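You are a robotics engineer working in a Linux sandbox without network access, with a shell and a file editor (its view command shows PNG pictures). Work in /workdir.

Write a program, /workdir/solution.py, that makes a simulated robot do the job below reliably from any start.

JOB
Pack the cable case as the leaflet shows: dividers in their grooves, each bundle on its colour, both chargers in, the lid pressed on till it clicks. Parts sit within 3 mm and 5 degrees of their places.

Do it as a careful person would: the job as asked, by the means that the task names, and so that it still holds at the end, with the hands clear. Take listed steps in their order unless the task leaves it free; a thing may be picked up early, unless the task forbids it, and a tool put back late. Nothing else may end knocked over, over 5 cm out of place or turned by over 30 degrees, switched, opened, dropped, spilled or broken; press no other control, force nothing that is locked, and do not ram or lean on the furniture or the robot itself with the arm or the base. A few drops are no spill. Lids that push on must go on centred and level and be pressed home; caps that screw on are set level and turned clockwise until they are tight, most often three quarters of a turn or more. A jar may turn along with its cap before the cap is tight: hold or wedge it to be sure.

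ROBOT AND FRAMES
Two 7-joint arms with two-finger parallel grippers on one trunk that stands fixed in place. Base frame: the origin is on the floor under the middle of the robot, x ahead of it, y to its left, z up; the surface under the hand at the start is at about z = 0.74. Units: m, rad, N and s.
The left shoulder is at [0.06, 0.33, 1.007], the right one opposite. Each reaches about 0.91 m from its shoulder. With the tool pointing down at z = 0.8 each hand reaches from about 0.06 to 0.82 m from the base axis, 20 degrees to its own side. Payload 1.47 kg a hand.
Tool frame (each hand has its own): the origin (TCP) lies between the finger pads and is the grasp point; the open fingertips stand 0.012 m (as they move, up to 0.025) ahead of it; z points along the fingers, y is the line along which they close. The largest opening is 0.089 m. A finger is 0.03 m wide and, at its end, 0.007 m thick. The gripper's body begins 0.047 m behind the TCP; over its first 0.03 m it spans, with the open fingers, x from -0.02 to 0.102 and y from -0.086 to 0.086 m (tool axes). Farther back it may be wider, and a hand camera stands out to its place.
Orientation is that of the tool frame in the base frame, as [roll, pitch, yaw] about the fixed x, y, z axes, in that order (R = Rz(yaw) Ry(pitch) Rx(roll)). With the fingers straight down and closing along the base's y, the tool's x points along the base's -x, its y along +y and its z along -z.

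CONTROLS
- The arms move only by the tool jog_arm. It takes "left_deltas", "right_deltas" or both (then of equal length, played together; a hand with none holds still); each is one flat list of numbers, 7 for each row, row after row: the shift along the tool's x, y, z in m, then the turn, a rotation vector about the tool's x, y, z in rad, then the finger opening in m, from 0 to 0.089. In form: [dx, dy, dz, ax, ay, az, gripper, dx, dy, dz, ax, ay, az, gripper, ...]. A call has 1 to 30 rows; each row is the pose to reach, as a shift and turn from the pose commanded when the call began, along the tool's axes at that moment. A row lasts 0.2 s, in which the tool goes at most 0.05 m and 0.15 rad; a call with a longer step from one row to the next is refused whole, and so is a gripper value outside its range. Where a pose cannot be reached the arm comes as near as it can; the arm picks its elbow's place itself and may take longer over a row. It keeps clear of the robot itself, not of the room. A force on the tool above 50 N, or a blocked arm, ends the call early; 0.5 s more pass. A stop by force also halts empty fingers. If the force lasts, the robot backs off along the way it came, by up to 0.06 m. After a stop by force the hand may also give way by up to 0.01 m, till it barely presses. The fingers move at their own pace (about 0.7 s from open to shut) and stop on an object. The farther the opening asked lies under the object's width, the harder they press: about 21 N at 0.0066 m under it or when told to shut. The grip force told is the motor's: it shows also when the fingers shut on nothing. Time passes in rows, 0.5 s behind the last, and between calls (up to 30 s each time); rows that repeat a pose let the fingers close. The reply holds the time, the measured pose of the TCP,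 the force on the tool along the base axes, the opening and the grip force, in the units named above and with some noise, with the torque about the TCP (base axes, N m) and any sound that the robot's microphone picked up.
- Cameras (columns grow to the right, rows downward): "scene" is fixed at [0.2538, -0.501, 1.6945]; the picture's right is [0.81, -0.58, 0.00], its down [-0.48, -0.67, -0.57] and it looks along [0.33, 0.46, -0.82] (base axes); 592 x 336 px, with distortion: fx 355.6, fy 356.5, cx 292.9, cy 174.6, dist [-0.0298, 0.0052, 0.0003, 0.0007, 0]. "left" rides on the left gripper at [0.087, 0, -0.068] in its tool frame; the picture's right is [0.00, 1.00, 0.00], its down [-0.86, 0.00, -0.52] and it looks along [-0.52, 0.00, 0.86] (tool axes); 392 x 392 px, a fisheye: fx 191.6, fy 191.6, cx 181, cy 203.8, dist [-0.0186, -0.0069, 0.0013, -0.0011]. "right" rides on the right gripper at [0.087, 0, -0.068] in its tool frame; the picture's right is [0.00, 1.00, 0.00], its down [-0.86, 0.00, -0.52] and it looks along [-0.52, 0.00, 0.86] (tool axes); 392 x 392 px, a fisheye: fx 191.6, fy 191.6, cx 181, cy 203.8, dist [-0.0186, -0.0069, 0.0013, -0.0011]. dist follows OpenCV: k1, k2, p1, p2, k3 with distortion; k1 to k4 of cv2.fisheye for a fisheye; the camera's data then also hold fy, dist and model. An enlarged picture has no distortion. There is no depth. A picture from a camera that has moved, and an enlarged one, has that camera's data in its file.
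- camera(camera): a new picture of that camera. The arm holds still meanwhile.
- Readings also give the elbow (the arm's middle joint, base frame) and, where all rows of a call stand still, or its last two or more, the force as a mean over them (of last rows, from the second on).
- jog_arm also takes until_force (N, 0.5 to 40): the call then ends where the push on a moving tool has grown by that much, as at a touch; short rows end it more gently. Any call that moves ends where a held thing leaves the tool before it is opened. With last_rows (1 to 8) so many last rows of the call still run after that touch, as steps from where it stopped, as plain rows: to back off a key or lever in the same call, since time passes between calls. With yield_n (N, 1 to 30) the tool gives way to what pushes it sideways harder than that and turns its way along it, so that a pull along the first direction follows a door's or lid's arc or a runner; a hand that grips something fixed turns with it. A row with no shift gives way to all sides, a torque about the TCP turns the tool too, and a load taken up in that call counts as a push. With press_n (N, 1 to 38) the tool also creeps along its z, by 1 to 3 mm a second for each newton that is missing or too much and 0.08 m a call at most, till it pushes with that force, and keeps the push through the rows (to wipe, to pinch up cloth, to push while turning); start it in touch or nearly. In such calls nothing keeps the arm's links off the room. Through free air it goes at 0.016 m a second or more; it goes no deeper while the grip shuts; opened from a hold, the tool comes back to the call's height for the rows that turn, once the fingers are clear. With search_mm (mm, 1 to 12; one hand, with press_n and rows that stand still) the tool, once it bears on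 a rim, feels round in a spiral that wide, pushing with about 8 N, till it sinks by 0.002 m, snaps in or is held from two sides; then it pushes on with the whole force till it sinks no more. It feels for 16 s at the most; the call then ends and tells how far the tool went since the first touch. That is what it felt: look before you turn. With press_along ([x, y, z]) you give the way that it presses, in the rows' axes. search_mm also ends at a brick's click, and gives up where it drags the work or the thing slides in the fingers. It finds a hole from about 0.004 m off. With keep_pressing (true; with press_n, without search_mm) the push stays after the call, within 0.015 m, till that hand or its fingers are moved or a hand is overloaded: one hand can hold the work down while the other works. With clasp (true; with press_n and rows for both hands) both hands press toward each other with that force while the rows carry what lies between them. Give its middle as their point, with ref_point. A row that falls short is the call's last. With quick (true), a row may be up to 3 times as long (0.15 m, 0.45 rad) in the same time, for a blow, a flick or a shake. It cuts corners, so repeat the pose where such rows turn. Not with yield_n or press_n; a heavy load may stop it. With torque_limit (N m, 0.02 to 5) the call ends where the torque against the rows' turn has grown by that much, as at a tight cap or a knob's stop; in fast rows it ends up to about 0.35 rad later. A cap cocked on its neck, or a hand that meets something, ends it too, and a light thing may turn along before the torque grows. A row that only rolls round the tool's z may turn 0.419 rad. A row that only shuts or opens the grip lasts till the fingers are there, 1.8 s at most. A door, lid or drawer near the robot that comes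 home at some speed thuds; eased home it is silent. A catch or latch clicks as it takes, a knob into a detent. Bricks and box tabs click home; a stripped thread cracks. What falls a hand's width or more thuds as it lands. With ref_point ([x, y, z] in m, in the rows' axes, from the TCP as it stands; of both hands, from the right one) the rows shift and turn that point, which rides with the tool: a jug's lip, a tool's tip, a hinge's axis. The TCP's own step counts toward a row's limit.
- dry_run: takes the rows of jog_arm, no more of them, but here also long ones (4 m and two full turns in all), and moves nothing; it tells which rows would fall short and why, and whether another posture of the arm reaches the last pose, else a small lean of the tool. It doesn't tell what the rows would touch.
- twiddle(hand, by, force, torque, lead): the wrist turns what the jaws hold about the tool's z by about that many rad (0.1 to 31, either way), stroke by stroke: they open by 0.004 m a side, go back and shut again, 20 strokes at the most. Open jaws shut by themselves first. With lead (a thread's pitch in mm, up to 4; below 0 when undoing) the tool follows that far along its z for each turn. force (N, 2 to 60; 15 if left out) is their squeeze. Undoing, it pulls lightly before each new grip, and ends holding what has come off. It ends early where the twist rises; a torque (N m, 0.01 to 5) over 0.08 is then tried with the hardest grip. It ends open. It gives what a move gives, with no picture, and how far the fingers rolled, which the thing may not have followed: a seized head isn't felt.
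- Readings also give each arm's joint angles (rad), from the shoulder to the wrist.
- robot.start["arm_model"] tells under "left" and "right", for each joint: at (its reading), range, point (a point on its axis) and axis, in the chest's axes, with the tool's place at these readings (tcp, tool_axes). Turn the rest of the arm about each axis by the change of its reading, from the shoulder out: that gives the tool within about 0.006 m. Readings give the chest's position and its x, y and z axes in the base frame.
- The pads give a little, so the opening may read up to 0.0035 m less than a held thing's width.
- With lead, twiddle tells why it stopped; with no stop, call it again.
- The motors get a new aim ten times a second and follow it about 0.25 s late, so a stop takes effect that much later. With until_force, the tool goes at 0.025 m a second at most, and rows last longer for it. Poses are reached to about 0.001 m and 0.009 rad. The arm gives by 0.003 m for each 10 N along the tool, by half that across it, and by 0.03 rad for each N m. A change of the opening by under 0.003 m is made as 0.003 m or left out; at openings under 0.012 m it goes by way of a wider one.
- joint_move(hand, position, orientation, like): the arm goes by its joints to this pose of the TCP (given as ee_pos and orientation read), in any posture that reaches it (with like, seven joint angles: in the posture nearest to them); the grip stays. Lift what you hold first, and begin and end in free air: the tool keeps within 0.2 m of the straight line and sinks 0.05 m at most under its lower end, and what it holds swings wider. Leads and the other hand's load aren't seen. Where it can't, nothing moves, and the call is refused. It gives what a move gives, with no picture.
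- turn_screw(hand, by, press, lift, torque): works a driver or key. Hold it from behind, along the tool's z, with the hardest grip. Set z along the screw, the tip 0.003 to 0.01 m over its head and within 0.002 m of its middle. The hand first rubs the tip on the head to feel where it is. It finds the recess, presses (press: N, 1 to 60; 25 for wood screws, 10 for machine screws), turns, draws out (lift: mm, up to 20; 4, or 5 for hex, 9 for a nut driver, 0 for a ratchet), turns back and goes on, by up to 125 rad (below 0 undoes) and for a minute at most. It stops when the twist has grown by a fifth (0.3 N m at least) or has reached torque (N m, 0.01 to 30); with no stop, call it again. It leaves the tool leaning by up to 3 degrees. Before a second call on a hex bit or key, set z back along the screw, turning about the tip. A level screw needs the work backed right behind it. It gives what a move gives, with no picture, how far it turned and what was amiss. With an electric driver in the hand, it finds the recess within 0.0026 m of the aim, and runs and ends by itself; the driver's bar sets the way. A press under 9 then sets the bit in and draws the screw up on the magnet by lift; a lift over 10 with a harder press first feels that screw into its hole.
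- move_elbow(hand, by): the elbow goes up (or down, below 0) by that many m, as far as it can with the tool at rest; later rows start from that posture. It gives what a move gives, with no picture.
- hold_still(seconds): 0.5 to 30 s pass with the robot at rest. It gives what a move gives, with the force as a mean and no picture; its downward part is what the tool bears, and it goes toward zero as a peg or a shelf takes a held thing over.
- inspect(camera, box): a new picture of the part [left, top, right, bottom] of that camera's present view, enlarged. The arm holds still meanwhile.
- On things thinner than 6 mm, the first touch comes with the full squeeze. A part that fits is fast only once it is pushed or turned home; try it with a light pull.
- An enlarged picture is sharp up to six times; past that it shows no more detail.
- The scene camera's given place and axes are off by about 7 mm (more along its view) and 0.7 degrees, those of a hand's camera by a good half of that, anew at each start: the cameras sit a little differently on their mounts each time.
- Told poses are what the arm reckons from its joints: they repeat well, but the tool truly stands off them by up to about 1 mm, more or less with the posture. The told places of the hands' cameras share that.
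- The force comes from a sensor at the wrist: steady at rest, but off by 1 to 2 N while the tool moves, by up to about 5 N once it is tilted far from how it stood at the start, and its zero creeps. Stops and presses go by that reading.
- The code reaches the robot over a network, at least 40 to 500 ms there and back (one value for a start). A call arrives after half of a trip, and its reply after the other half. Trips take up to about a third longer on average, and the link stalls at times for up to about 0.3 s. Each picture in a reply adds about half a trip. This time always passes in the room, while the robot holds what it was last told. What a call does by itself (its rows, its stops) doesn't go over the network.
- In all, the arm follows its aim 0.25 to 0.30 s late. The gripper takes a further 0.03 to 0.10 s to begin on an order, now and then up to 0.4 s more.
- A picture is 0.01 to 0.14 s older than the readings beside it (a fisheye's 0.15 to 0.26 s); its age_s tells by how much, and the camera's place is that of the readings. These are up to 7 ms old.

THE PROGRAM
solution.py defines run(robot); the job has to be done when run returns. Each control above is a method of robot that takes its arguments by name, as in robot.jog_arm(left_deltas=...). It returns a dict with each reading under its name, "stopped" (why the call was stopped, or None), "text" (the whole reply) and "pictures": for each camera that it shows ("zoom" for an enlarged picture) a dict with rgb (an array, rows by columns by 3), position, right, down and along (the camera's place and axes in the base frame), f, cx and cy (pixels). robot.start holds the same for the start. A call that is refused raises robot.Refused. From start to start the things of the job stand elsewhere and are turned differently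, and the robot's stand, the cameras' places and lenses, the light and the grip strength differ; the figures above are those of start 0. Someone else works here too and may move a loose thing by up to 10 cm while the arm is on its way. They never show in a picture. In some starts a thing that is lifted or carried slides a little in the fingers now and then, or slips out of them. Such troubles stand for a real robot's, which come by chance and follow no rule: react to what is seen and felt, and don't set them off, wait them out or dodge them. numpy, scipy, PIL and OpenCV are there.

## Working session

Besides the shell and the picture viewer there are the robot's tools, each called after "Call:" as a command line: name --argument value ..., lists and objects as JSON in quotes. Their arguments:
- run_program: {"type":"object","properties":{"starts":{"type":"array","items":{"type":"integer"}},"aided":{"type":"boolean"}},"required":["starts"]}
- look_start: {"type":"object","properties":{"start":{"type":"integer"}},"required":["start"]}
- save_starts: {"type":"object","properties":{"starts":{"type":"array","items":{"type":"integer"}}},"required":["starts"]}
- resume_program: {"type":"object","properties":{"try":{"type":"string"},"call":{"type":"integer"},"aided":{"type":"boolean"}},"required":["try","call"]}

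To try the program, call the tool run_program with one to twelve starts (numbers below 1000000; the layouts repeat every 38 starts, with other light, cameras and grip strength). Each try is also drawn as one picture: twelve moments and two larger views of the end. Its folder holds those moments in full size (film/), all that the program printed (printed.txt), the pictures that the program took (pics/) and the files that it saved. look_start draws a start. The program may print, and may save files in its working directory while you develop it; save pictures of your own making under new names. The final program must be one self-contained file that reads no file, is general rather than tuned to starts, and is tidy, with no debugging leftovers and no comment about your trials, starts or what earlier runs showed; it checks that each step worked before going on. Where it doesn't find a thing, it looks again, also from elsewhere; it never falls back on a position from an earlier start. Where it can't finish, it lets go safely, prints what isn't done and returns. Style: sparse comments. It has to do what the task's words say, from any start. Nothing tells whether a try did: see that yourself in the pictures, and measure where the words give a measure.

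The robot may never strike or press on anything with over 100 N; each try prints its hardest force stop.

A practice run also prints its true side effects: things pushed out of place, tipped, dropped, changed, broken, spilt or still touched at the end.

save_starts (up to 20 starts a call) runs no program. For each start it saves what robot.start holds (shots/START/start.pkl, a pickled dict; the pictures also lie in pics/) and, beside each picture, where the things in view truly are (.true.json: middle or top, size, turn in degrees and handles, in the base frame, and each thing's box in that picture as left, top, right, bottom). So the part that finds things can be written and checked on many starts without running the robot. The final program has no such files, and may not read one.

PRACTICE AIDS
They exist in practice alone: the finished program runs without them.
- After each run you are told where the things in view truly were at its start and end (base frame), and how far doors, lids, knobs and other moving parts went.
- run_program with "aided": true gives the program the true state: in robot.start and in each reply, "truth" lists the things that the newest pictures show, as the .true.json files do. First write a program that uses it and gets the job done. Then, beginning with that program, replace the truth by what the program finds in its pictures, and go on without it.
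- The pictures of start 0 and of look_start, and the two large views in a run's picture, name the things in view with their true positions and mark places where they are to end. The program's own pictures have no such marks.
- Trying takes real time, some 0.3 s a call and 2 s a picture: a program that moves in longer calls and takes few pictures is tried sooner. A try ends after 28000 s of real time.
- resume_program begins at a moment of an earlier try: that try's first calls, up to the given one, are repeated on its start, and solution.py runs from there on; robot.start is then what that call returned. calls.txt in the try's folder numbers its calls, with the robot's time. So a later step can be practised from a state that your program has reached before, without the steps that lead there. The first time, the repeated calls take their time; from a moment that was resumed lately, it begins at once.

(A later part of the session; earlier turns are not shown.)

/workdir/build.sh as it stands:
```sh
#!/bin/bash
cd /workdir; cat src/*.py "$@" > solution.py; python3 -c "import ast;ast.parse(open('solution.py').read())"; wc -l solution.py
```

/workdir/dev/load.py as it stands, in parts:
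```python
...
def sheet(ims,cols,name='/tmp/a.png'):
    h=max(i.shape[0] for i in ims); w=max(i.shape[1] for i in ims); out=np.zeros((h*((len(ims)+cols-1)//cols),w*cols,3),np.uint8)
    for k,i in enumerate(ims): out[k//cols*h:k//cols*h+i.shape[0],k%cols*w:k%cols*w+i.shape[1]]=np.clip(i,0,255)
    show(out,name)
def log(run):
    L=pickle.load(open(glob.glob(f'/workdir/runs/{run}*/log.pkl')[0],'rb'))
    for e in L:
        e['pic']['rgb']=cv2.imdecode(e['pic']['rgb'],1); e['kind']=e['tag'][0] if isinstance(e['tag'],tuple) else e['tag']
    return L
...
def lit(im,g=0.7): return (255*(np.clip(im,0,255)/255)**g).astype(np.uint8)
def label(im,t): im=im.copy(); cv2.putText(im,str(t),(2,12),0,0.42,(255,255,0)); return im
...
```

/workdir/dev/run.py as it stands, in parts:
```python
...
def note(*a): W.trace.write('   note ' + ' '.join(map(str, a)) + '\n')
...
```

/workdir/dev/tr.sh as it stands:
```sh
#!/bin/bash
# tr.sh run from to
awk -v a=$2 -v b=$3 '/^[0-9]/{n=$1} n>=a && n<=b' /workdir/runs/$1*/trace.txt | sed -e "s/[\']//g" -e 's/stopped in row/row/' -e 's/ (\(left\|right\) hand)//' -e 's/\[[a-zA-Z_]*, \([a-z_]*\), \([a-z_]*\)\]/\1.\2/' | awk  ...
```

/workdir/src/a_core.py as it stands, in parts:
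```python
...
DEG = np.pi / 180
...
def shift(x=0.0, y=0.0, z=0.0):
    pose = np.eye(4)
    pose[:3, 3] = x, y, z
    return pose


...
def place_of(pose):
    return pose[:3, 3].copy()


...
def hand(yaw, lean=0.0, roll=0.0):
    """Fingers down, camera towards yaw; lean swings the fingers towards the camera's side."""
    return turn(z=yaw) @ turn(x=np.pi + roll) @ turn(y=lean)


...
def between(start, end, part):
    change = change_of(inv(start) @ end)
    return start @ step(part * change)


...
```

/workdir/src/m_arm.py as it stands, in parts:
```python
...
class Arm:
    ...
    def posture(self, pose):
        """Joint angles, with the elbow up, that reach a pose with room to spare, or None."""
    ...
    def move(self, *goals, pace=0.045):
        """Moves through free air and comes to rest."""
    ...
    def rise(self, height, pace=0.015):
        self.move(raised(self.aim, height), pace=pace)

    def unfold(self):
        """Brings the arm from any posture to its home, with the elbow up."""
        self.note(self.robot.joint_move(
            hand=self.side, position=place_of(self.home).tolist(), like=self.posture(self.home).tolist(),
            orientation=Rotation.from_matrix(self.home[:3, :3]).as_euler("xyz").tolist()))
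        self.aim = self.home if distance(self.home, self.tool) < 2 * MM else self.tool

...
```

Call:
run_program --starts '[5,0,14]' --aided true

```text
start 5: the program ran to its end; ended at 622 s after 374 calls; force stops 0; side effects: none; picture: runs/025_start5/film.png
truly, at the start (base frame, m): case divider middle [0.51, -0.29, 0.766], turned -90.0 degrees; case divider middle [0.546, -0.29, 0.766], turned -90.0 degrees; case divider middle [0.582, -0.29, 0.766], turned -90.0 degrees; case divider middle [0.618, -0.29, 0.766], turned -90.0 degrees; cable bundle middle [0.716, 0.271, 0.761], turned 3.0 degrees; cable bundle middle [0.691, 0.384, 0.753], turned -5.0 degrees; cable bundle middle [0.567, 0.34, 0.761], turned 125.0 degrees; cable bundle middle [0.561, 0.225, 0.761], turned -5.0 degrees; cable bundle middle [0.716, 0.202, 0.761], turned 0.0 degrees; travel charger middle [0.7, -0.231, 0.759], turned 83.0 degrees; travel charger middle [0.715, -0.335, 0.759], turned -85.0 degrees; case lid middle [0.718, -0.01, 0.762], turned -90.0 degrees; cable case middle [0.544, -0.01, 0.766], turned -90.0 degrees; green work board middle [0.628, -0.01, 0.75], turned -90.0 degrees; orange t-shirt middle [0.537, -0.535, 0.767], its own corners (two of the hem, then the upper outer ends) [[0.528, -0.574, 0.746], [0.546, -0.588, 0.745], [0.628, -0.542, 0.746], [0.458, -0.631, 0.745]], the middle of its top edge [0.488, -0.531, 0.745], 25% lying open
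truly, at the end (base frame, m): case divider middle [0.555, 0.099, 0.767], turned 178.0 degrees; case divider middle [0.552, 0.006, 0.767], turned 178.0 degrees; case divider middle [0.55, -0.039, 0.767], turned 178.0 degrees; case divider middle [0.553, 0.053, 0.767], turned 178.0 degrees; cable bundle middle [0.557, 0.122, 0.765], turned -4.0 degrees; cable bundle middle [0.555, 0.074, 0.765], turned -1.0 degrees; cable bundle middle [0.551, 0.029, 0.765], turned -1.0 degrees; cable bundle middle [0.551, -0.015, 0.765], turned 0.0 degrees; cable bundle middle [0.549, -0.062, 0.765], turned -4.0 degrees; travel charger middle [0.516, -0.119, 0.763], turned -92.0 degrees; travel charger middle [0.578, -0.122, 0.763], turned 88.0 degrees; case lid middle [0.551, -0.004, 0.791], turned -92.0 degrees; orange t-shirt middle [0.537, -0.535, 0.767], its own corners (two of the hem, then the upper outer ends) [[0.528, -0.574, 0.746], [0.546, -0.588, 0.745], [0.628, -0.542, 0.746], [0.458, -0.631, 0.745]], the middle of its top edge [0.488, -0.531, 0.745], 25% lying open; laundry basket middle [0.55, -0.542, 0.76], turned -90.0 degrees
  # 247 stopped in row 10 (left hand): the arm was blocked (forearm on something outside); the com
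lay_bundle: the left arm was stopped in row 10 (left hand): the arm was blocked (forearm on something outside); the commanded pose is now the measured one
  # 280 stopped in row 6 (left hand): the arm was blocked (forearm on something outside); the comm
seat_charger: the left arm was stopped in row 6 (left hand): the arm was blocked (forearm on something outside); the commanded pose is now the measured one
  # 284 stopped in row 5 (left hand): the arm was blocked (forearm on something outside); the comm
seat_charger: the left arm was stopped in row 5 (left hand): the arm was blocked (forearm on something outside); the commanded pose is now the measured one
  # 288 stopped in row 7 (left hand): the arm was blocked; the commanded pose is now the measured 
seat_charger: the left arm was stopped in row 7 (left hand): the arm was blocked; the commanded pose is now the measured one
  # 369 ['heard: snap']
probes 1d1b1a1c111131111
no case

start 0: the program ran to its end; ended at 999 s after 552 calls; force stops 0; side effects: none; picture: runs/025_start0/film.png
truly, at the start (base frame, m): case divider middle [0.51, -0.29, 0.766], turned -90.0 degrees; case divider middle [0.546, -0.29, 0.766], turned -90.0 degrees; case divider middle [0.582, -0.29, 0.766], turned -90.0 degrees; case divider middle [0.618, -0.29, 0.766], turned -90.0 degrees; cable bundle middle [0.765, 0.31, 0.761], turned -71.0 degrees; cable bundle middle [0.498, 0.37, 0.761], turned -177.0 degrees; cable bundle middle [0.653, 0.344, 0.761], turned 30.0 degrees; cable bundle middle [0.543, 0.261, 0.761], turned 106.0 degrees; cable bundle middle [0.716, 0.202, 0.761], turned 0.0 degrees; travel charger middle [0.458, -0.335, 0.759], turned 158.0 degrees; travel charger middle [0.75, -0.345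, 0.759], turned 24.0 degrees; case lid middle [0.718, -0.01, 0.762], turned -90.0 degrees; cable case middle [0.544, -0.01, 0.766], turned -90.0 degrees; green work board middle [0.628, -0.01, 0.75], turned -90.0 degrees; orange t-shirt middle [0.537, -0.535, 0.767], its own corners (two of the hem, then the upper outer ends) [[0.528, -0.574, 0.746], [0.546, -0.588, 0.745], [0.628, -0.542, 0.746], [0.458, -0.631, 0.745]], the middle of its top edge [0.488, -0.531, 0.745], 25% lying open
truly, at the end (base frame, m): case divider middle [0.55, 0.089, 0.767], turned 179.0 degrees; case divider middle [0.549, 0.042, 0.767], turned 179.0 degrees; case divider middle [0.548, -0.049, 0.767], turned 179.0 degrees; case divider middle [0.549, -0.003, 0.767], turned 179.0 degrees; cable bundle middle [0.551, 0.111, 0.765], turned -2.0 degrees; cable bundle middle [0.551, 0.066, 0.765], turned 1.0 degrees; cable bundle middle [0.549, 0.02, 0.765], turned 0.0 degrees; cable bundle middle [0.55, -0.025, 0.765], turned 0.0 degrees; cable bundle middle [0.547, -0.071, 0.765], turned -3.0 degrees; travel charger middle [0.452, -0.336, 0.757], turned 158.0 degrees; travel charger middle [0.518, -0.13, 0.763], turned -91.0 degrees; case lid middle [0.718, -0.01, 0.762], turned -90.0 degrees; orange t-shirt middle [0.537, -0.535, 0.767], its own corners (two of the hem, then the upper outer ends) [[0.528, -0.574, 0.746], [0.546, -0.588, 0.745], [0.628, -0.542, 0.746], [0.458, -0.631, 0.745]], the middle of its top edge [0.488, -0.531, 0.745], 25% lying open; laundry basket middle [0.55, -0.542, 0.76], turned -90.0 degrees; cable case middle [0.549, -0.014, 0.766], turned -91.0 degrees; blue flannel middle [0.757, -0.49, 0.762], its own corners [[0.772, -0.52, 0.743], [0.748, -0.605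, 0.752], [0.817, -0.552, 0.743], [0.736, -0.397, 0.745]], 26% lying open
  # slid 53 case divider [-3. -1. -0.] tilt 5 op 0.0028
  # slid 78 case divider [-3. -0.  0.] tilt 4 op 0.0028
  # slid 124 case divider [-4. -0.  0.] tilt 5 op 0.0028
  # slid 302 travel charger [-3. -2. -0.] tilt 1 op 0.036
seat_charger: it did not go in
seat_charger: it did not go in
seat_charger: it did not go in
seat_charger: it did not go in
GAVE UP it did not go in
probes 1a1a1a1c111111
10: div(-1,0,0,0,t0) div(-1,-1,0,0,t0) div(0,0,0,0,t0) div(0,0,0,0,t0) bun(0,-1,0,-1,t0) bun(1,0,0,2,t0) bun(-1,0,0,1,t0) bun(1,1,0,1,t0) bun(-1,1,0,-2,t0) cha(2,0,0,0,t0)

start 14: the program ran to its end; ended at 792 s after 428 calls; force stops 0; side effects: none; picture: runs/025_start14/film.png
truly, at the start (base frame, m): case divider middle [0.51, -0.19, 0.766], turned -90.0 degrees; case divider middle [0.546, -0.19, 0.766], turned -90.0 degrees; case divider middle [0.582, -0.19, 0.766], turned -90.0 degrees; case divider middle [0.618, -0.19, 0.766], turned -90.0 degrees; cable bundle middle [0.716, 0.371, 0.761], turned 3.0 degrees; cable bundle middle [0.668, 0.44, 0.761], turned 7.0 degrees; cable bundle middle [0.538, 0.414, 0.761], turned -14.0 degrees; cable bundle middle [0.555, 0.293, 0.761], turned -169.0 degrees; cable bundle middle [0.716, 0.302, 0.761], turned 0.0 degrees; travel charger middle [0.756, -0.114, 0.759], turned 53.0 degrees; travel charger middle [0.775, -0.232, 0.759], turned -175.0 degrees; case lid middle [0.718, 0.09, 0.762], turned -90.0 degrees; cable case middle [0.545, 0.09, 0.766], turned -90.0 degrees; green work board middle [0.628, 0.09, 0.75], turned -90.0 degrees; orange t-shirt middle [0.537, -0.435, 0.767], its own corners (two of the hem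, then the upper outer ends) [[0.528, -0.474, 0.746], [0.546, -0.488, 0.745], [0.628, -0.442, 0.746], [0.458, -0.531, 0.745]], the middle of its top edge [0.488, -0.431, 0.745], 25% lying open; laundry basket middle [0.55, -0.442, 0.76], turned -90.0 degrees
truly, at the end (base frame, m): case divider middle [0.547, 0.194, 0.767], turned 180.0 degrees; case divider middle [0.547, 0.148, 0.767], turned 180.0 degrees; case divider middle [0.547, 0.102, 0.767], turned 180.0 degrees; case divider middle [0.547, 0.056, 0.767], turned 180.0 degrees; cable bundle middle [0.546, 0.218, 0.765], turned -1.0 degrees; cable bundle middle [0.545, 0.17, 0.765], turned 2.0 degrees; cable bundle middle [0.544, 0.124, 0.765], turned 1.0 degrees; cable bundle middle [0.545, 0.081, 0.765], turned 1.0 degrees; cable bundle middle [0.544, 0.035, 0.765], turned -1.0 degrees; travel charger middle [0.515, -0.025, 0.763], turned -90.0 degrees; travel charger middle [0.776, -0.234, 0.759], turned -174.0 degrees; case lid middle [0.718, 0.09, 0.762], turned -90.0 degrees; amenity leaflet middle [0.914, -0.105, 0.873], turned -90.0 degrees; blue flannel middle [0.757, -0.39, 0.762], its own corners [[0.772, -0.42, 0.743], [0.748, -0.505, 0.752], [0.817, -0.452, 0.743], [0.738, -0.297, 0.744]], 26% lying open; orange t-shirt middle [0.537, -0.435, 0.767], its own corners (two of the hem, then the upper outer ends) [[0.528, -0.474, 0.746], [0.546, -0.488, 0.745], [0.628, -0.442, 0.746], [0.458, -0.531, 0.745]], the middle of its top edge [0.488, -0.431, 0.745], 25% lying open; laundry basket middle [0.55, -0.442, 0.76], turned -90.0 degrees
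seat_charger: it did not go in
seat_charger: the right arm fell short
seat_charger: the right arm fell short
seat_charger: the right arm fell short
seat_charger: the right arm fell short
GAVE UP the right arm fell short
probes 1a1a1a1a111112
no case
```

```bash
cd /workdir && dev/tr.sh 025_start5 225 250 | cut -c1-150; echo; dev/tr.sh 025_start5 272 292| cut -c1-150; grep -c move_elbow runs/025_start5/calls.txt; grep move_elbow runs/025_start5/calls.txt | head
```

```text
227 t380.0 travel.move left [ 53.9 426.9 99.2] F[0.2, -0.1, 0.3] el0.33,-0.3 op0.0 g21.0 
230 t383.9 travel.move left [ 79. 397.6 79.4] F[0.4, 0.1, 0.2] el0.35,0.2 op0.0209 g0.0 
232 t385.1 take.move left [ 79.5 398.3 64.9] F[0.1, -0.2, 0.2] el0.36,0.2 op0.0209 g0.1 
233 t388.0 take.feel left [ 80. 397.8 39.4] F[0.2, 0.1, 0.4] el0.38,0.4 op0.0209 g0.1 
234 t389.0 take.grip left [ 79.9 397.8 39.5] F[0.3, 0.1, 0.6] el0.38,0.4 op0.0112 g28.1 
235 t391.1 take.move left [ 78.8 398.3 84.5] F[0.2, -0.1, -0.3] el0.35,0.2 op0.0112 g27.5 | bundle [27.5 0.7 57.3] yaw -3.0 tilt 3
236 t394.9 travel.move left [-53.6 -10.4 97.2] F[0.1, 0.2, -0.1] el0.16,-1.0 op0.0112 g27.7 | bundle [27.1 1.3 57. ] yaw 0.0 tilt 3 | note bundle [-2.
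239 t397.0 lower_bundle.move left [-51.5 80.6 91.7] F[0.2, -0.1, 0.2] el0.20,-1.1 op0.0112 g27.8 | bundle [27.1 1.3 57.7] yaw 0.0 tilt 3
240 t398.0 probe.move left [-51.7 80.7 87.3] F[0.3, -0.1, 0.2] el0.20,-1.1 op0.0112 g27.7 | bundle [27.6 1.4 57.4] yaw 0.0 tilt 3
241 t402.9 probe.feel left [-50.9 80.5 62.4] F[0.2, 0.3, 0.2] el0.18,-0.9 op0.0112 g28.0 | bundle [27.3 1. 57.8] yaw 0.0 tilt 3
242 t405.6 probe.feel left [-50.6 80.8 51.7] F[0.2, 0.6, 2.0] el0.18,-0.9 op0.0112 g27.6 | bundle [27.8 1.3 56.3] yaw -1.0 tilt 3 | probe 1
243 t407.0 release.grip left [-51. 80.7 51.3] F[0.3, 0.4, 0.1] el0.18,-0.9 op0.014 g0.1 | bundle [28.4 2.3 56.2] yaw -1.0 tilt 0
244 t409.0 rise.move left [-51. 80.7 67.1] F[0.2, 0.1, 0.3] el0.19,-1.0 op0.014 g0.0 
245 t410.5 rise.move left [-51.1 81. 96.9] F[0.2, 0.3, 0.2] el0.20,-1.1 op0.0301 g0.1 
247 t415.5 travel.move left [ -7.1 302.5 183.4] F[-0.1, -0.2, 0.4] el0.42,-1.5 op0.0 g21.5 row 10: the arm was blocked (forearm on something outside) 
248 t416.4 rise.move left [ -7.2 302. 183.3] F[0.2, 0.1, 0.4] el0.42,-1.5 op0.0 g20.8 
249 t417.3 rise.move right [-176.5 -380.3 231. ] F[0.1, -0.7, 0.0] el-0.44,-0.6 op0.014 g0.0 
250 t418.3 travel.move left [ -6.6 306.2 181.9] F[0.4, 0.1, 0.7] el0.42,-1.5 op0.0 g21.5 


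272 t450.6 probe.feel left [-51.9 125.6 51.7] F[0.4, 0.2, 0.9] el0.20,-0.9 op0.0112 g27.7 row 10: TOUCH | bundle [28.9 -0.7 56.9] yaw -3.0 tilt 0
273 t453.1 probe.move left [-51. 126. 87.1] F[0.4, 0.0, -0.1] el0.22,-1.2 op0.0112 g28.0 | bundle [28.9 -1.3 57.2] yaw -3.0 tilt 0
274 t458.0 probe.feel left [-51.8 125.6 62.5] F[0.3, -0.1, 0.0] el0.21,-1.0 op0.0112 g28.0 | bundle [28.5 -0.7 57.5] yaw -3.0 tilt 0
275 t460.6 probe.feel left [-51.6 125.2 51.8] F[0.2, 0.2, 2.3] el0.20,-0.9 op0.0112 g27.5 | bundle [29.4 -1.3 57.3] yaw -3.0 tilt 0 | probe 3
276 t462.0 release.grip left [-51.5 125. 51. ] F[0.2, -0.1, 0.5] el0.20,-0.9 op0.014 g0.2 | bundle [30.2 -0.4 56.3] yaw -2.0 tilt 0
277 t464.1 rise.move left [-51.7 125.8 67.5] F[0.4, 0.2, 0.1] el0.21,-1.0 op0.014 g0.0 
278 t465.5 rise.move left [-51.5 126. 97. ] F[0.4, -0.2, 0.0] el0.23,-1.3 op0.0301 g0.0 
280 t469.3 travel.move left [-81.5 178.2 140.5] F[0.3, 0.0, 0.4] el0.42,-1.1 op0.0301 g0.0 row 6: the arm was blocked (forearm on something outside) 
281 t470.2 rise.move left [-81.5 178. 140.5] F[0.3, -0.1, 0.4] el0.42,-1.1 op0.0301 g0.0 
282 t471.1 rise.move right [-176.9 -380.5 231. ] F[0.2, -0.8, 0.4] el-0.43,-0.6 op0.014 g0.0 
284 t474.7 travel.move left [-119.6 240. 166.9] F[0.5, 0.0, 0.2] el0.42,-0.6 op0.0301 g0.1 row 5: the arm was blocked (forearm on something outside) 
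285 t475.6 rise.move left [-119.5 240. 167. ] F[0.5, -0.1, 0.3] el0.42,-0.6 op0.0301 g0.1 
286 t476.4 rise.move right [-176.7 -380.2 231.1] F[0.0, -0.7, 0.4] el-0.43,-0.6 op0.014 g0.0 
288 t480.3 travel.move left [-187.9 357.4 221.4] F[0.3, 0.0, 0.5] el0.41,-0.4 op0.0301 g0.1 row 7: the arm was blocked 
289 t481.1 rise.move left [-187.8 357.5 221.3] F[0.3, -0.2, 0.5] el0.41,-0.4 op0.0301 g0.1 
290 t482.0 rise.move right [-176.9 -380.3 231.1] F[0.0, -0.6, 0.3] el-0.43,-0.6 op0.014 g0.0 
292 t484.1 travel.move left [-197.3 378.6 232.9] F[0.5, -0.2, 0.5] el0.39,-0.4 op0.0301 g0.1 
36
8 17.8 s move_elbow
26 54.6 s move_elbow
33 67.3 s move_elbow
37 74.2 s move_elbow
73 134.6 s move_elbow
80 147.0 s move_elbow
95 168.8 s move_elbow
98 173.5 s move_elbow
105 185.8 s move_elbow
118 206.1 s move_elbow
```

```bash
cd /workdir && dev/tr.sh 025_start0 292 362 | cut -c1-170
```

```text
293 t536.8 travel.move right [ 138.3 -295.9 100.9] F[0.7, 0.1, 0.1] el-0.29,-0.3 op0.0 g15.4 
295 t542.2 travel.move right [ 197.4 -336.1 116.8] F[0.8, 0.0, -0.1] el-0.35,0.1 op0.0456 g0.0 
296 t544.3 travel.move right [ 203.2 -340.6 77.1] F[0.7, 0.0, 0.0] el-0.35,0.1 op0.0456 g0.1 
298 t546.0 take.move right [ 204.6 -340.5 62.4] F[0.2, 0.3, 0.2] el-0.35,0.1 op0.0456 g0.0 
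299 t548.9 take.feel right [ 204.6 -340.6 37.1] F[0.3, -0.5, -0.2] el-0.35,0.1 op0.0456 g0.1 
300 t550.0 take.grip right [ 204.7 -340.6 37.5] F[0.5, -0.3, 0.0] el-0.35,0.1 op0.036 g21.1 
301 t552.2 take.move right [ 205. -340.3 82.7] F[0.4, 0.0, -0.5] el-0.35,0.1 op0.036 g21.0 | charger [10.6 0.7 25.9] yaw 24.0 tilt 0
302 t557.1 travel.move right [ -21.1 -131.7 116.6] F[0.5, -0.2, 0.0] el-0.28,-0.1 op0.036 g21.1 | charger [ 7.9 -1.5 25.8] yaw -83.0 tilt 1
303 t558.9 travel.move right [ -37.4 -116.1 79.3] F[0.4, 0.3, -0.6] el-0.27,-0.1 op0.036 g20.2 | charger [ 7.8 -0.9 26.5] yaw -90.0 tilt 1
306 t560.8 lower_charger.move right [ -39.4 -116.3 76.4] F[0.4, 0.0, -0.2] el-0.27,-0.1 op0.036 g21.3 | charger [ 8.5 -0.7 26.6] yaw -91.0 tilt 1
307 t562.7 lower_charger.feel right [ -39. -115.9 61.1] F[0.4, 0.2, -0.4] el-0.27,-0.1 op0.036 g20.7 | charger [ 8.1 -1.3 26.3] yaw -91.0 tilt 1
308 t563.9 probe.move right [ -39.2 -116.1 59.7] F[0.4, 0.2, -0.3] el-0.26,-0.1 op0.036 g21.0 | charger [ 8.3 -1.5 25.9] yaw -91.0 tilt 1
309 t567.4 probe.feel right [ -39. -116.2 43.5] F[0.2, 0.0, -0.2] el-0.26,-0.1 op0.036 g21.2 | charger [ 8.1 -0.6 26.7] yaw -91.0 tilt 1 | probe 1
310 t569.0 lower_charger.feel right [ -39. -116.1 41.7] F[0.4, 0.3, 0.2] el-0.26,-0.1 op0.036 g20.7 row 4: TOUCH | charger [ 8.1 -1.5 25.9] yaw -90.0 tilt 1
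311 t569.9 lower_charger.grip right [ -39. -116.1 41.7] F[0.3, 0.2, 0.1] el-0.26,-0.1 op0.036 g21.0 | charger [ 8.1 -1.5 25.9] yaw -90.0 tilt 1
312 t571.4 lower_charger.grip right [ -38.8 -116.1 42. ] F[0.7, 0.0, 1.1] el-0.26,-0.1 op0.036 g10.2 | charger [ 7.8 -1.5 27.2] yaw -90.0 tilt 0
313 t572.6 lower_charger.grip right [ -38.9 -116.1 42. ] F[0.5, 0.2, 0.4] el-0.26,-0.1 op0.036 g19.9 | charger [ 7.9 -1.5 27.2] yaw -90.0 tilt 0
314 t574.0 lower_charger.grip right [ -38.9 -116.1 42. ] F[0.6, -0.3, 0.2] el-0.26,-0.1 op0.0372 g0.1 | charger [ 7.9 -1.5 27.2] yaw -90.0 tilt 0
315 t576.6 rise.move right [ -38.9 -115.9 57.7] F[0.5, -0.1, 0.1] el-0.26,-0.1 op0.038 g0.0 
316 t578.2 rise.move right [ -39.4 -116.1 87.8] F[0.6, 0.1, 0.0] el-0.27,-0.1 op0.046 g0.1 
317 t580.5 travel.move right [ -22.2 -281. 179.2] F[0.6, 0.1, 0.1] el-0.33,-0.3 op0.0 g16.4 
319 t583.3 travel.move right [ 147.3 -257.7 100.8] F[0.8, 0.0, -0.1] el-0.29,-0.2 op0.0 g17.0 
321 t585.6 travel.move right [ 132.6 -167.7 100.3] F[0.6, -0.1, -0.1] el-0.26,-0.2 op0.0 g16.0 
323 t588.2 travel.move right [ 138.6 -303.2 100.6] F[0.8, 0.2, -0.3] el-0.30,-0.2 op0.0 g15.8 
325 t590.5 travel.move right [ 131.1 -212.5 101. ] F[0.8, 0.1, -0.2] el-0.27,-0.2 op0.0 g17.1 
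327 t593.0 travel.move right [ 112.2 -325.3 100.9] F[0.7, 0.1, 0.0] el-0.31,-0.2 op0.0 g16.7 
329 t595.2 travel.move right [ 107.4 -234.8 100.8] F[0.6, -0.3, -0.2] el-0.28,-0.3 op0.0 g16.9 
331 t597.3 travel.move right [ 79. -222.4 179.8] F[0.6, 0.2, -0.3] el-0.30,-0.3 op0.0 g16.1 
333 t600.1 travel.move right [-150.3 -244.9 179. ] F[0.6, 0.0, -0.2] el-0.38,-0.2 op0.0 g17.0 
335 t602.5 travel.move right [-156.6 -354.7 100.5] F[0.5, 0.2, -0.1] el-0.36,-0.4 op0.0 g17.1 
338 t605.8 travel.move right [-157.2 -264. 100.5] F[0.7, 0.1, 0.1] el-0.36,-0.2 op0.0 g16.5 
340 t611.1 travel.move right [ -90.9 -303.7 117.4] F[0.8, 0.0, 0.3] el-0.33,0.0 op0.046 g0.1 
341 t612.9 travel.move right [ -86.9 -306.7 76.1] F[0.4, 0.0, 0.3] el-0.33,0.0 op0.046 g0.0 
343 t614.4 take.move right [ -87.3 -306. 61.4] F[0.5, -0.3, 0.1] el-0.33,0.0 op0.046 g0.0 
344 t617.1 take.feel right [ -86.2 -306.1 36.2] F[0.5, -0.2, 0.2] el-0.33,0.0 op0.046 g0.2 
345 t619.2 take.grip right [ -86.3 -306.1 36.5] F[0.6, -0.4, 0.0] el-0.33,0.0 op0.036 g20.7 
346 t621.4 take.move right [ -86.4 -306.2 81.7] F[0.7, 0.2, -0.5] el-0.33,0.0 op0.036 g21.1 | charger [ 7. 0.7 24.8] yaw 159.0 tilt 0
347 t626.4 travel.move right [ -43.4 -241.4 117.5] F[0.6, -0.2, -0.4] el-0.32,0.1 op0.036 g21.0 | charger [ 6.8 -0.5 25.7] yaw -101.0 tilt 0
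348 t631.4 travel.move right [ 17.7 -147.9 117.6] F[0.8, 0.1, -0.7] el-0.31,0.3 op0.036 g21.0 | charger [ 8.4 -0.4 25.8] yaw 41.0 tilt 0
349 t634.9 travel.move right [ 38.3 -116.1 80.8] F[0.8, -0.1, -0.6] el-0.31,0.4 op0.036 g21.0 | charger [ 8.7 1.4 25. ] yaw 90.0 tilt 0
352 t636.7 lower_charger.move right [ 39.3 -116.6 76.2] F[0.9, 0.2, -0.4] el-0.31,0.4 op0.036 g20.8 | charger [ 9. 1.2 25.4] yaw 90.0 tilt 1
353 t638.5 lower_charger.feel right [ 39.3 -116.7 61.5] F[0.8, 0.3, -0.4] el-0.31,0.4 op0.036 g20.6 | charger [ 9. 1.3 25.7] yaw 90.0 tilt 1
354 t639.6 probe.move right [ 39.3 -116.9 60.3] F[0.5, 0.1, -0.7] el-0.31,0.4 op0.036 g21.0 | charger [ 9. 1.5 25.5] yaw 90.0 tilt 1
355 t641.0 probe.feel right [ 39.1 -116.1 60. ] F[0.2, 0.6, 0.4] el-0.31,0.4 op0.036 g21.0 row 3: TOUCH | charger [ 8.8 0.7 25.2] yaw 90.0 tilt 1
356 t642.1 probe.move right [ 38.5 -115.8 59.7] F[0.7, -0.1, -0.7] el-0.31,0.4 op0.036 g20.6 | charger [ 8.2 1.4 24.9] yaw 90.0 tilt 1
357 t643.5 probe.feel right [ 38.6 -115.6 59.2] F[0.8, -0.1, 0.0] el-0.31,0.4 op0.036 g20.8 row 3: TOUCH | charger [ 8.3 1.2 25.4] yaw 90.0 tilt 1
358 t644.6 probe.move right [ 38.7 -117. 60.4] F[0.8, -0.1, 0.0] el-0.31,0.4 op0.036 g21.1 | charger [ 8.4 0.6 25.6] yaw 90.0 tilt 1
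359 t646.0 probe.feel right [ 38.8 -116.9 60.3] F[0.4, -0.3, 0.3] el-0.31,0.4 op0.036 g20.7 row 3: TOUCH | charger [ 8.5 0.5 25.5] yaw 90.0 tilt 1
360 t647.1 probe.move right [ 38.8 -116.9 60.3] F[0.5, -0.3, 0.3] el-0.31,0.4 op0.036 g21.5 | charger [ 8.5 0.5 25.5] yaw 90.0 tilt 1
361 t648.7 probe.feel right [ 39.5 -115.4 59.3] F[0.3, 0.4, 0.6] el-0.31,0.4 op0.036 g21.0 row 4: TOUCH | charger [ 8.2 1.2 25.5] yaw 90.0 tilt 1
362 t649.9 probe.move right [ 37.2 -116.7 60.3] F[0.8, 0.0, 0.3] el-0.31,0.4 op0.036 g20.8 | charger [ 8.9 1.4 25.5] yaw 90.0 tilt 1
```

View /workdir/runs/025_start5/film.png

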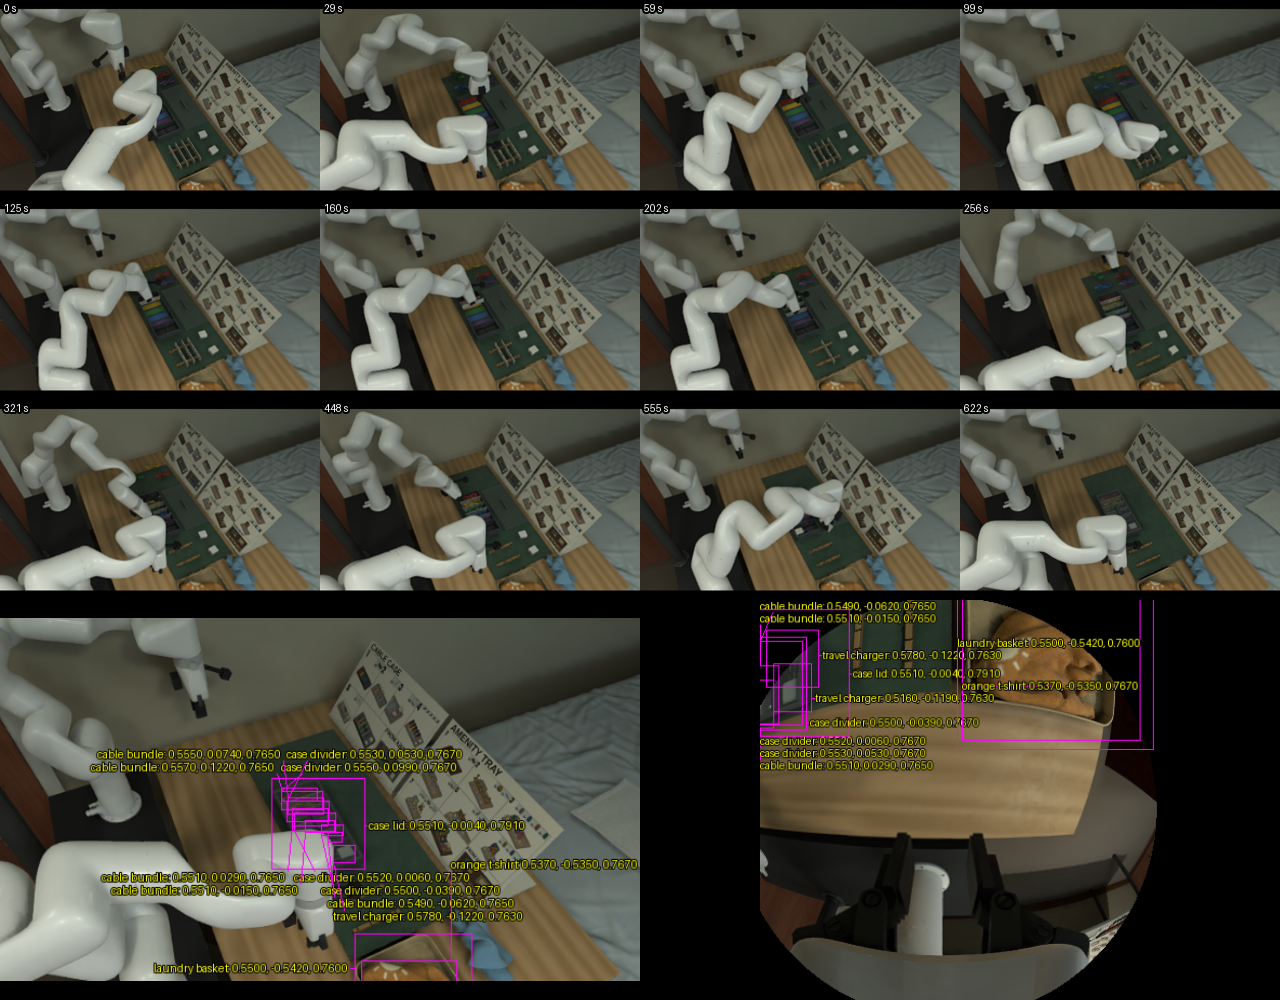

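```bash
cd /workdir && cat > dev/x3.py <<'E'
def MAIN(job, R):
    arm = job.arms[0]; arm.unfold(); job.arms[1].unfold()
    def say(t): print(t, np.array(arm.angles), np.array(arm.reply['left_elbow']), 'want', arm.posture(arm.aim), arm.reply['clock'], arm.reply['stopped'])
    def jm(P):
        arm.note(R.joint_move(hand='left', position=place_of(P).tolist(), like=arm.posture(P).tolist(), orientation=Rotation.from_matrix(P[:3, :3]).as_euler("xyz").tolist())); arm.aim = P
    A = shift(0.62, 0.36, 0.88) @ hand(0, 30 * DEG); B = shift(0.49, 0.0, 0.88) @ hand(0, 30 * DEG); C = shift(0.53, 0.28, 0.93) @ hand(0, 11 * DEG)
    say('home'); arm.move(A); say('A'); arm.move(B); say('B')
    arm.note(R.move_elbow(hand='left', by=0.2)); say('elbow'); print(arm.reply['text'][:300])
    jm(B); say('jm B'); print(arm.reply['text'][:300])
    arm.move(B); say('still'); arm.rise(-0.03); say('down');  arm.rise(0.03); say('up')
    jm(B); say('jm B'); arm.move(between(B, C, 0.5)); say('half'); jm(C); say('jm C'); jm(A); say('jm A'); jm(B); say('jm B')
    print(arm.limits)
E
./build.sh dev/rec.py dev/run.py dev/x3.py
```

```text
1396 solution.py
```

Call:
run_program --starts '[5]' --aided true

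```text
start 5: the program ran to its end; ended at 27 s after 15 calls; force stops 0; side effects: none; picture: runs/026_start5/film.png
truly, at the start (base frame, m): case divider middle [0.51, -0.29, 0.766], turned -90.0 degrees; case divider middle [0.546, -0.29, 0.766], turned -90.0 degrees; case divider middle [0.582, -0.29, 0.766], turned -90.0 degrees; case divider middle [0.618, -0.29, 0.766], turned -90.0 degrees; cable bundle middle [0.716, 0.271, 0.761], turned 3.0 degrees; cable bundle middle [0.691, 0.384, 0.753], turned -5.0 degrees; cable bundle middle [0.567, 0.34, 0.761], turned 125.0 degrees; cable bundle middle [0.561, 0.225, 0.761], turned -5.0 degrees; cable bundle middle [0.716, 0.202, 0.761], turned 0.0 degrees; travel charger middle [0.7, -0.231, 0.759], turned 83.0 degrees; travel charger middle [0.715, -0.335, 0.759], turned -85.0 degrees; case lid middle [0.718, -0.01, 0.762], turned -90.0 degrees; cable case middle [0.544, -0.01, 0.766], turned -90.0 degrees; green work board middle [0.628, -0.01, 0.75], turned -90.0 degrees; orange t-shirt middle [0.537, -0.535, 0.767], its own corners (two of the hem, then the upper outer ends) [[0.528, -0.574, 0.746], [0.546, -0.588, 0.745], [0.628, -0.542, 0.746], [0.458, -0.631, 0.745]], the middle of its top edge [0.488, -0.531, 0.745], 25% lying open
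truly, at the end (base frame, m): case divider middle [0.51, -0.29, 0.766], turned -90.0 degrees; case divider middle [0.546, -0.29, 0.766], turned -90.0 degrees; case divider middle [0.582, -0.29, 0.766], turned -90.0 degrees; case divider middle [0.618, -0.29, 0.766], turned -90.0 degrees; cable bundle middle [0.716, 0.271, 0.761], turned 3.0 degrees; cable bundle middle [0.691, 0.384, 0.753], turned -5.0 degrees; cable bundle middle [0.567, 0.34, 0.761], turned 125.0 degrees; cable bundle middle [0.561, 0.225, 0.761], turned -5.0 degrees; cable bundle middle [0.716, 0.202, 0.761], turned 0.0 degrees; travel charger middle [0.7, -0.231, 0.759], turned 83.0 degrees; travel charger middle [0.715, -0.335, 0.759], turned -85.0 degrees; case lid middle [0.718, -0.01, 0.762], turned -90.0 degrees; cable case middle [0.544, -0.01, 0.766], turned -90.0 degrees; green work board middle [0.628, -0.01, 0.75], turned -90.0 degrees; orange t-shirt middle [0.537, -0.535, 0.767], its own corners (two of the hem, then the upper outer ends) [[0.528, -0.574, 0.746], [0.546, -0.588, 0.745], [0.628, -0.542, 0.746], [0.458, -0.631, 0.745]], the middle of its top edge [0.488, -0.531, 0.745], 25% lying open; laundry basket middle [0.55, -0.542, 0.76], turned -90.0 degrees
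home [-0.14 -0.59 -0.01  2.53 -0.01  1.2  -0.15] [-0.06  0.31  1.28] want [-0.16 -0.59  0.    2.53 -0.    1.2  -0.16] 3.4 None
A [-0.06  0.19  0.02  2.32  0.15  0.11 -0.18] [0.17 0.34 1.28] want [-0.04  0.19  0.    2.32  0.17  0.12 -0.2 ] 9.4 None
B [ 0.81  0.17 -0.1   2.23 -0.78  0.45  1.38] [0.13 0.26 1.29] want [ 0.71  0.17  0.    2.23 -0.82  0.47  1.4 ] 12.7 None
elbow [ 0.81  0.17 -0.1   2.23 -0.78  0.45  1.38] [0.13 0.26 1.29] want [ 0.71  0.17  0.    2.23 -0.82  0.47  1.4 ] 13.6 None
clock: 13.6
left_ee_pos: [0.4895, -0.0001, 0.8801]
left_orientation: [3.138, -0.52, 0.0]
left_force: [0.1, -0.4, 0.2]
left_torque: [0.07, 0.02, 0.05]
left_opening: 0.0887
left_grip_force: 0.0
left_joint angles: [0.812, 0.169, -0.101, 2.232, -0.778, 0.452, 1.375]
left_elbow: [0.1333, 0.261, 1.2869]
l
jm B [ 0.72  0.17 -0.01  2.23 -0.81  0.46  1.39] [0.14 0.26 1.29] want [ 0.71  0.17  0.    2.23 -0.82  0.47  1.4 ] 14.6 None
clock: 14.6
left_ee_pos: [0.4894, -0.0003, 0.8801]
left_orientation: [3.138, -0.52, 0.0]
left_force: [0.0, -0.1, 0.2]
left_torque: [0.02, -0.01, 0.03]
left_opening: 0.0887
left_grip_force: 0.1
left_joint angles: [0.717, 0.169, -0.005, 2.229, -0.805, 0.463, 1.393]
left_elbow: [0.1361, 0.264, 1.2871]

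still [ 0.72  0.17 -0.01  2.23 -0.81  0.46  1.39] [0.14 0.26 1.29] want [ 0.71  0.17  0.    2.23 -0.82  0.47  1.4 ] 15.4 None
down [ 0.73  0.24 -0.03  2.23 -0.9   0.41  1.49] [0.15 0.25 1.28] want [ 0.7   0.24  0.    2.23 -0.92  0.42  1.51] 16.9 None
up [ 0.71  0.17 -0.    2.23 -0.81  0.46  1.39] [0.14 0.26 1.29] want [ 0.71  0.17  0.    2.23 -0.82  0.47  1.4 ] 18.4 None
jm B [ 0.71  0.17 -0.    2.23 -0.81  0.46  1.39] [0.14 0.26 1.29] want [ 0.71  0.17  0.    2.23 -0.82  0.47  1.4 ] 19.2 None
half [ 0.51 -0.04 -0.08  2.39 -0.33  0.48  0.7 ] [0.1  0.31 1.3 ] want [ 0.43 -0.04  0.    2.39 -0.32  0.48  0.69] 21.1 None
jm C [ 0.14 -0.07 -0.03  2.29 -0.03  0.73  0.13] [0.09 0.33 1.3 ] want [ 0.11 -0.07  0.    2.29 -0.03  0.73  0.14] 22.7 None
jm A [ 0.02  0.19 -0.06  2.31  0.21  0.13 -0.24] [0.17 0.33 1.28] want [-0.04  0.19  0.    2.32  0.17  0.12 -0.2 ] 24.2 None
jm B [ 0.74  0.17 -0.03  2.23 -0.81  0.46  1.39] [0.14 0.26 1.29] want [ 0.71  0.17  0.    2.23 -0.82  0.47  1.4 ] 26.9 None
[[-3.05  3.05]
 [-2.02  2.06]
 [-3.05  3.05]
 [-0.05  3.16]
 [-3.05  3.05]
 [-1.66  3.11]
 [-3.05  3.05]]
probes 
0:
```

```bash
cd /workdir && cat > /tmp/t1.py <<'E'
exec(open('/workdir/dev/load.py').read())
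ims=[]
for r in ('025_start0','025_start14','025_start5'):
    L=log(r); k=0
    for e in L:
        if 'lower_charger' in e['stack'] and k<4:
            k+=1; ims.append(label(lit(e['pic']['rgb'],0.6),f"{r} {e['n']}"))
sheet(ims,4)
E
python3 /tmp/t1.py; grep -n lower_charger runs/025_start14/trace.txt | cut -d: -f2 | cut -d' ' -f1 | tr '\n' ' '; dev/tr.sh 025_start14 345 385 | cut -c1-170
```

```text
279 280 328 329 334 335 336 337 338 
345 t624.8 travel.move right [ 154.5 -276.7 106.1] F[0.3, 0.0, -0.1] el-0.28,-0.1 op0.0 g22.8 
347 t630.9 travel.move right [ 227.6 -309.4 97.5] F[0.2, 0.0, -0.1] el-0.27,-0.3 op0.0456 g0.1 
348 t632.0 travel.move right [ 227.7 -309. 76.3] F[0.7, -0.1, -0.4] el-0.27,-0.3 op0.0456 g0.0 
350 t633.4 take.move right [ 227.4 -308.2 62. ] F[0.0, -0.2, -0.4] el-0.27,-0.3 op0.0456 g0.0 
351 t637.1 take.feel right [ 227.5 -307.7 36.3] F[0.0, -0.1, 0.1] el-0.27,-0.3 op0.0456 g0.2 
352 t638.2 take.grip right [ 227.5 -307.8 36.4] F[0.0, -0.2, 0.0] el-0.27,-0.3 op0.0365 g27.9 
353 t640.5 take.move right [ 227.4 -308.1 81.5] F[0.2, 0.0, -0.7] el-0.29,-0.2 op0.0365 g27.5 | charger [ 6.3 0.9 25.1] yaw -175.0 tilt 4
354 t641.5 travel.move right [ 227.2 -308.2 80.7] F[0.2, 0.0, -0.6] el-0.29,-0.2 op0.0365 g27.7 | charger [ 6.2 0.7 24.3] yaw -175.0 tilt 4
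355 t642.4 travel.move right [ 227.7 -307.2 80.6] F[0.1, -0.1, -0.7] el-0.29,-0.2 op0.0365 g27.7 | charger [ 6.2 0.6 24.2] yaw -172.0 tilt 4
356 t646.3 travel.move right [ 189.9 -351.2 42.8] F[0.1, -0.2, -1.0] el-0.29,-0.1 op0.0365 g28.0 | charger [ 7. 0.1 24.5] yaw -117.0 tilt 3
357 t650.4 travel.move right [ 227.8 -307.9 66.8] F[0.1, -0.1, -0.6] el-0.27,-0.3 op0.0365 g27.5 
358 t654.3 recover.feel right [ 227.5 -308.3 36.6] F[0.2, -0.1, -0.6] el-0.27,-0.3 op0.0365 g27.8 
359 t655.4 recover.grip right [ 227.6 -308.3 37.1] F[0.2, -0.1, -0.1] el-0.27,-0.3 op0.046 g0.1 
360 t656.4 rise.move left [-186.5 297.3 232.1] F[0.5, -0.7, -0.5] el0.47,-0.7 op0.03 g0.0 
361 t658.9 rise.move right [ 227.3 -308.3 117.6] F[0.1, -0.1, -0.1] el-0.27,-0.3 op0.046 g0.1 
362 t663.8 travel.move right [ -18.8 -288.8 184.4] F[0.1, 0.0, -0.2] el-0.32,-0.1 op0.0 g22.5 
364 t666.7 travel.move right [ 168.7 -365.5 106.7] F[0.1, 0.1, -0.1] el-0.30,-0.2 op0.0 g23.2 
366 t668.9 travel.move right [ 155.7 -275.9 106.8] F[0.2, -0.1, -0.2] el-0.27,-0.1 op0.0 g22.6 
368 t674.2 travel.move right [ 227.7 -308. 97.2] F[-0.1, 0.3, 0.3] el-0.27,-0.4 op0.046 g0.0 
369 t675.3 travel.move right [ 227.9 -308.3 76.8] F[0.1, 0.0, -0.2] el-0.26,-0.4 op0.046 g0.1 
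371 t676.7 take.move right [ 227.6 -308.4 61.8] F[-0.1, 0.0, -0.6] el-0.26,-0.4 op0.046 g0.2 
372 t679.6 take.feel right [ 227.4 -308. 37.3] F[0.0, 0.0, -0.2] el-0.26,-0.4 op0.046 g0.2 
373 t681.2 take.grip right [ 227.9 -308.4 37.7] F[0.4, 0.7, 1.8] el-0.26,-0.4 op0.0365 g27.6 
374 t683.5 take.move right [ 227.4 -308.3 81.9] F[0.1, 0.1, -0.7] el-0.29,-0.3 op0.0365 g27.5 | charger [ 7.3 0.1 25.5] yaw -174.0 tilt 4
376 t685.6 travel.move right [ 226.6 -308.8 90.5] F[0.3, 0.1, -0.6] el-0.29,-0.3 op0.0365 g28.0 | charger [ 7.8 0.4 26.1] yaw -174.0 tilt 4
377 t686.5 travel.move right [ 226.9 -306.9 90.8] F[0.1, 0.0, -0.7] el-0.29,-0.3 op0.0365 g27.3 | charger [ 7.7 0.2 25.4] yaw -170.0 tilt 4
378 t690.4 travel.move right [ 189. -351.5 53.2] F[0.0, -0.1, -0.5] el-0.29,-0.2 op0.0365 g27.5 | charger [ 7.5 -0.5 25.9] yaw -116.0 tilt 3
379 t694.3 travel.move right [ 227.1 -307.8 65.6] F[-0.1, -0.1, -0.9] el-0.27,-0.3 op0.0365 g27.3 
380 t698.1 recover.feel right [ 227.5 -308. 37.9] F[-0.2, -0.1, 2.1] el-0.27,-0.3 op0.0365 g27.6 
381 t699.2 recover.grip right [ 227.4 -308.7 36.2] F[-0.1, 0.0, -0.2] el-0.27,-0.3 op0.046 g0.1 
382 t700.1 rise.move left [-186.5 297.3 232.1] F[0.5, -0.8, -0.8] el0.47,-0.7 op0.03 g0.0 
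383 t702.6 rise.move right [ 227.2 -308.7 117.3] F[-0.1, 0.2, -0.4] el-0.27,-0.3 op0.046 g0.2 
384 t707.5 travel.move right [ -17.5 -289.1 185.1] F[0.0, 0.0, -0.2] el-0.32,-0.1 op0.0 g22.9 
```

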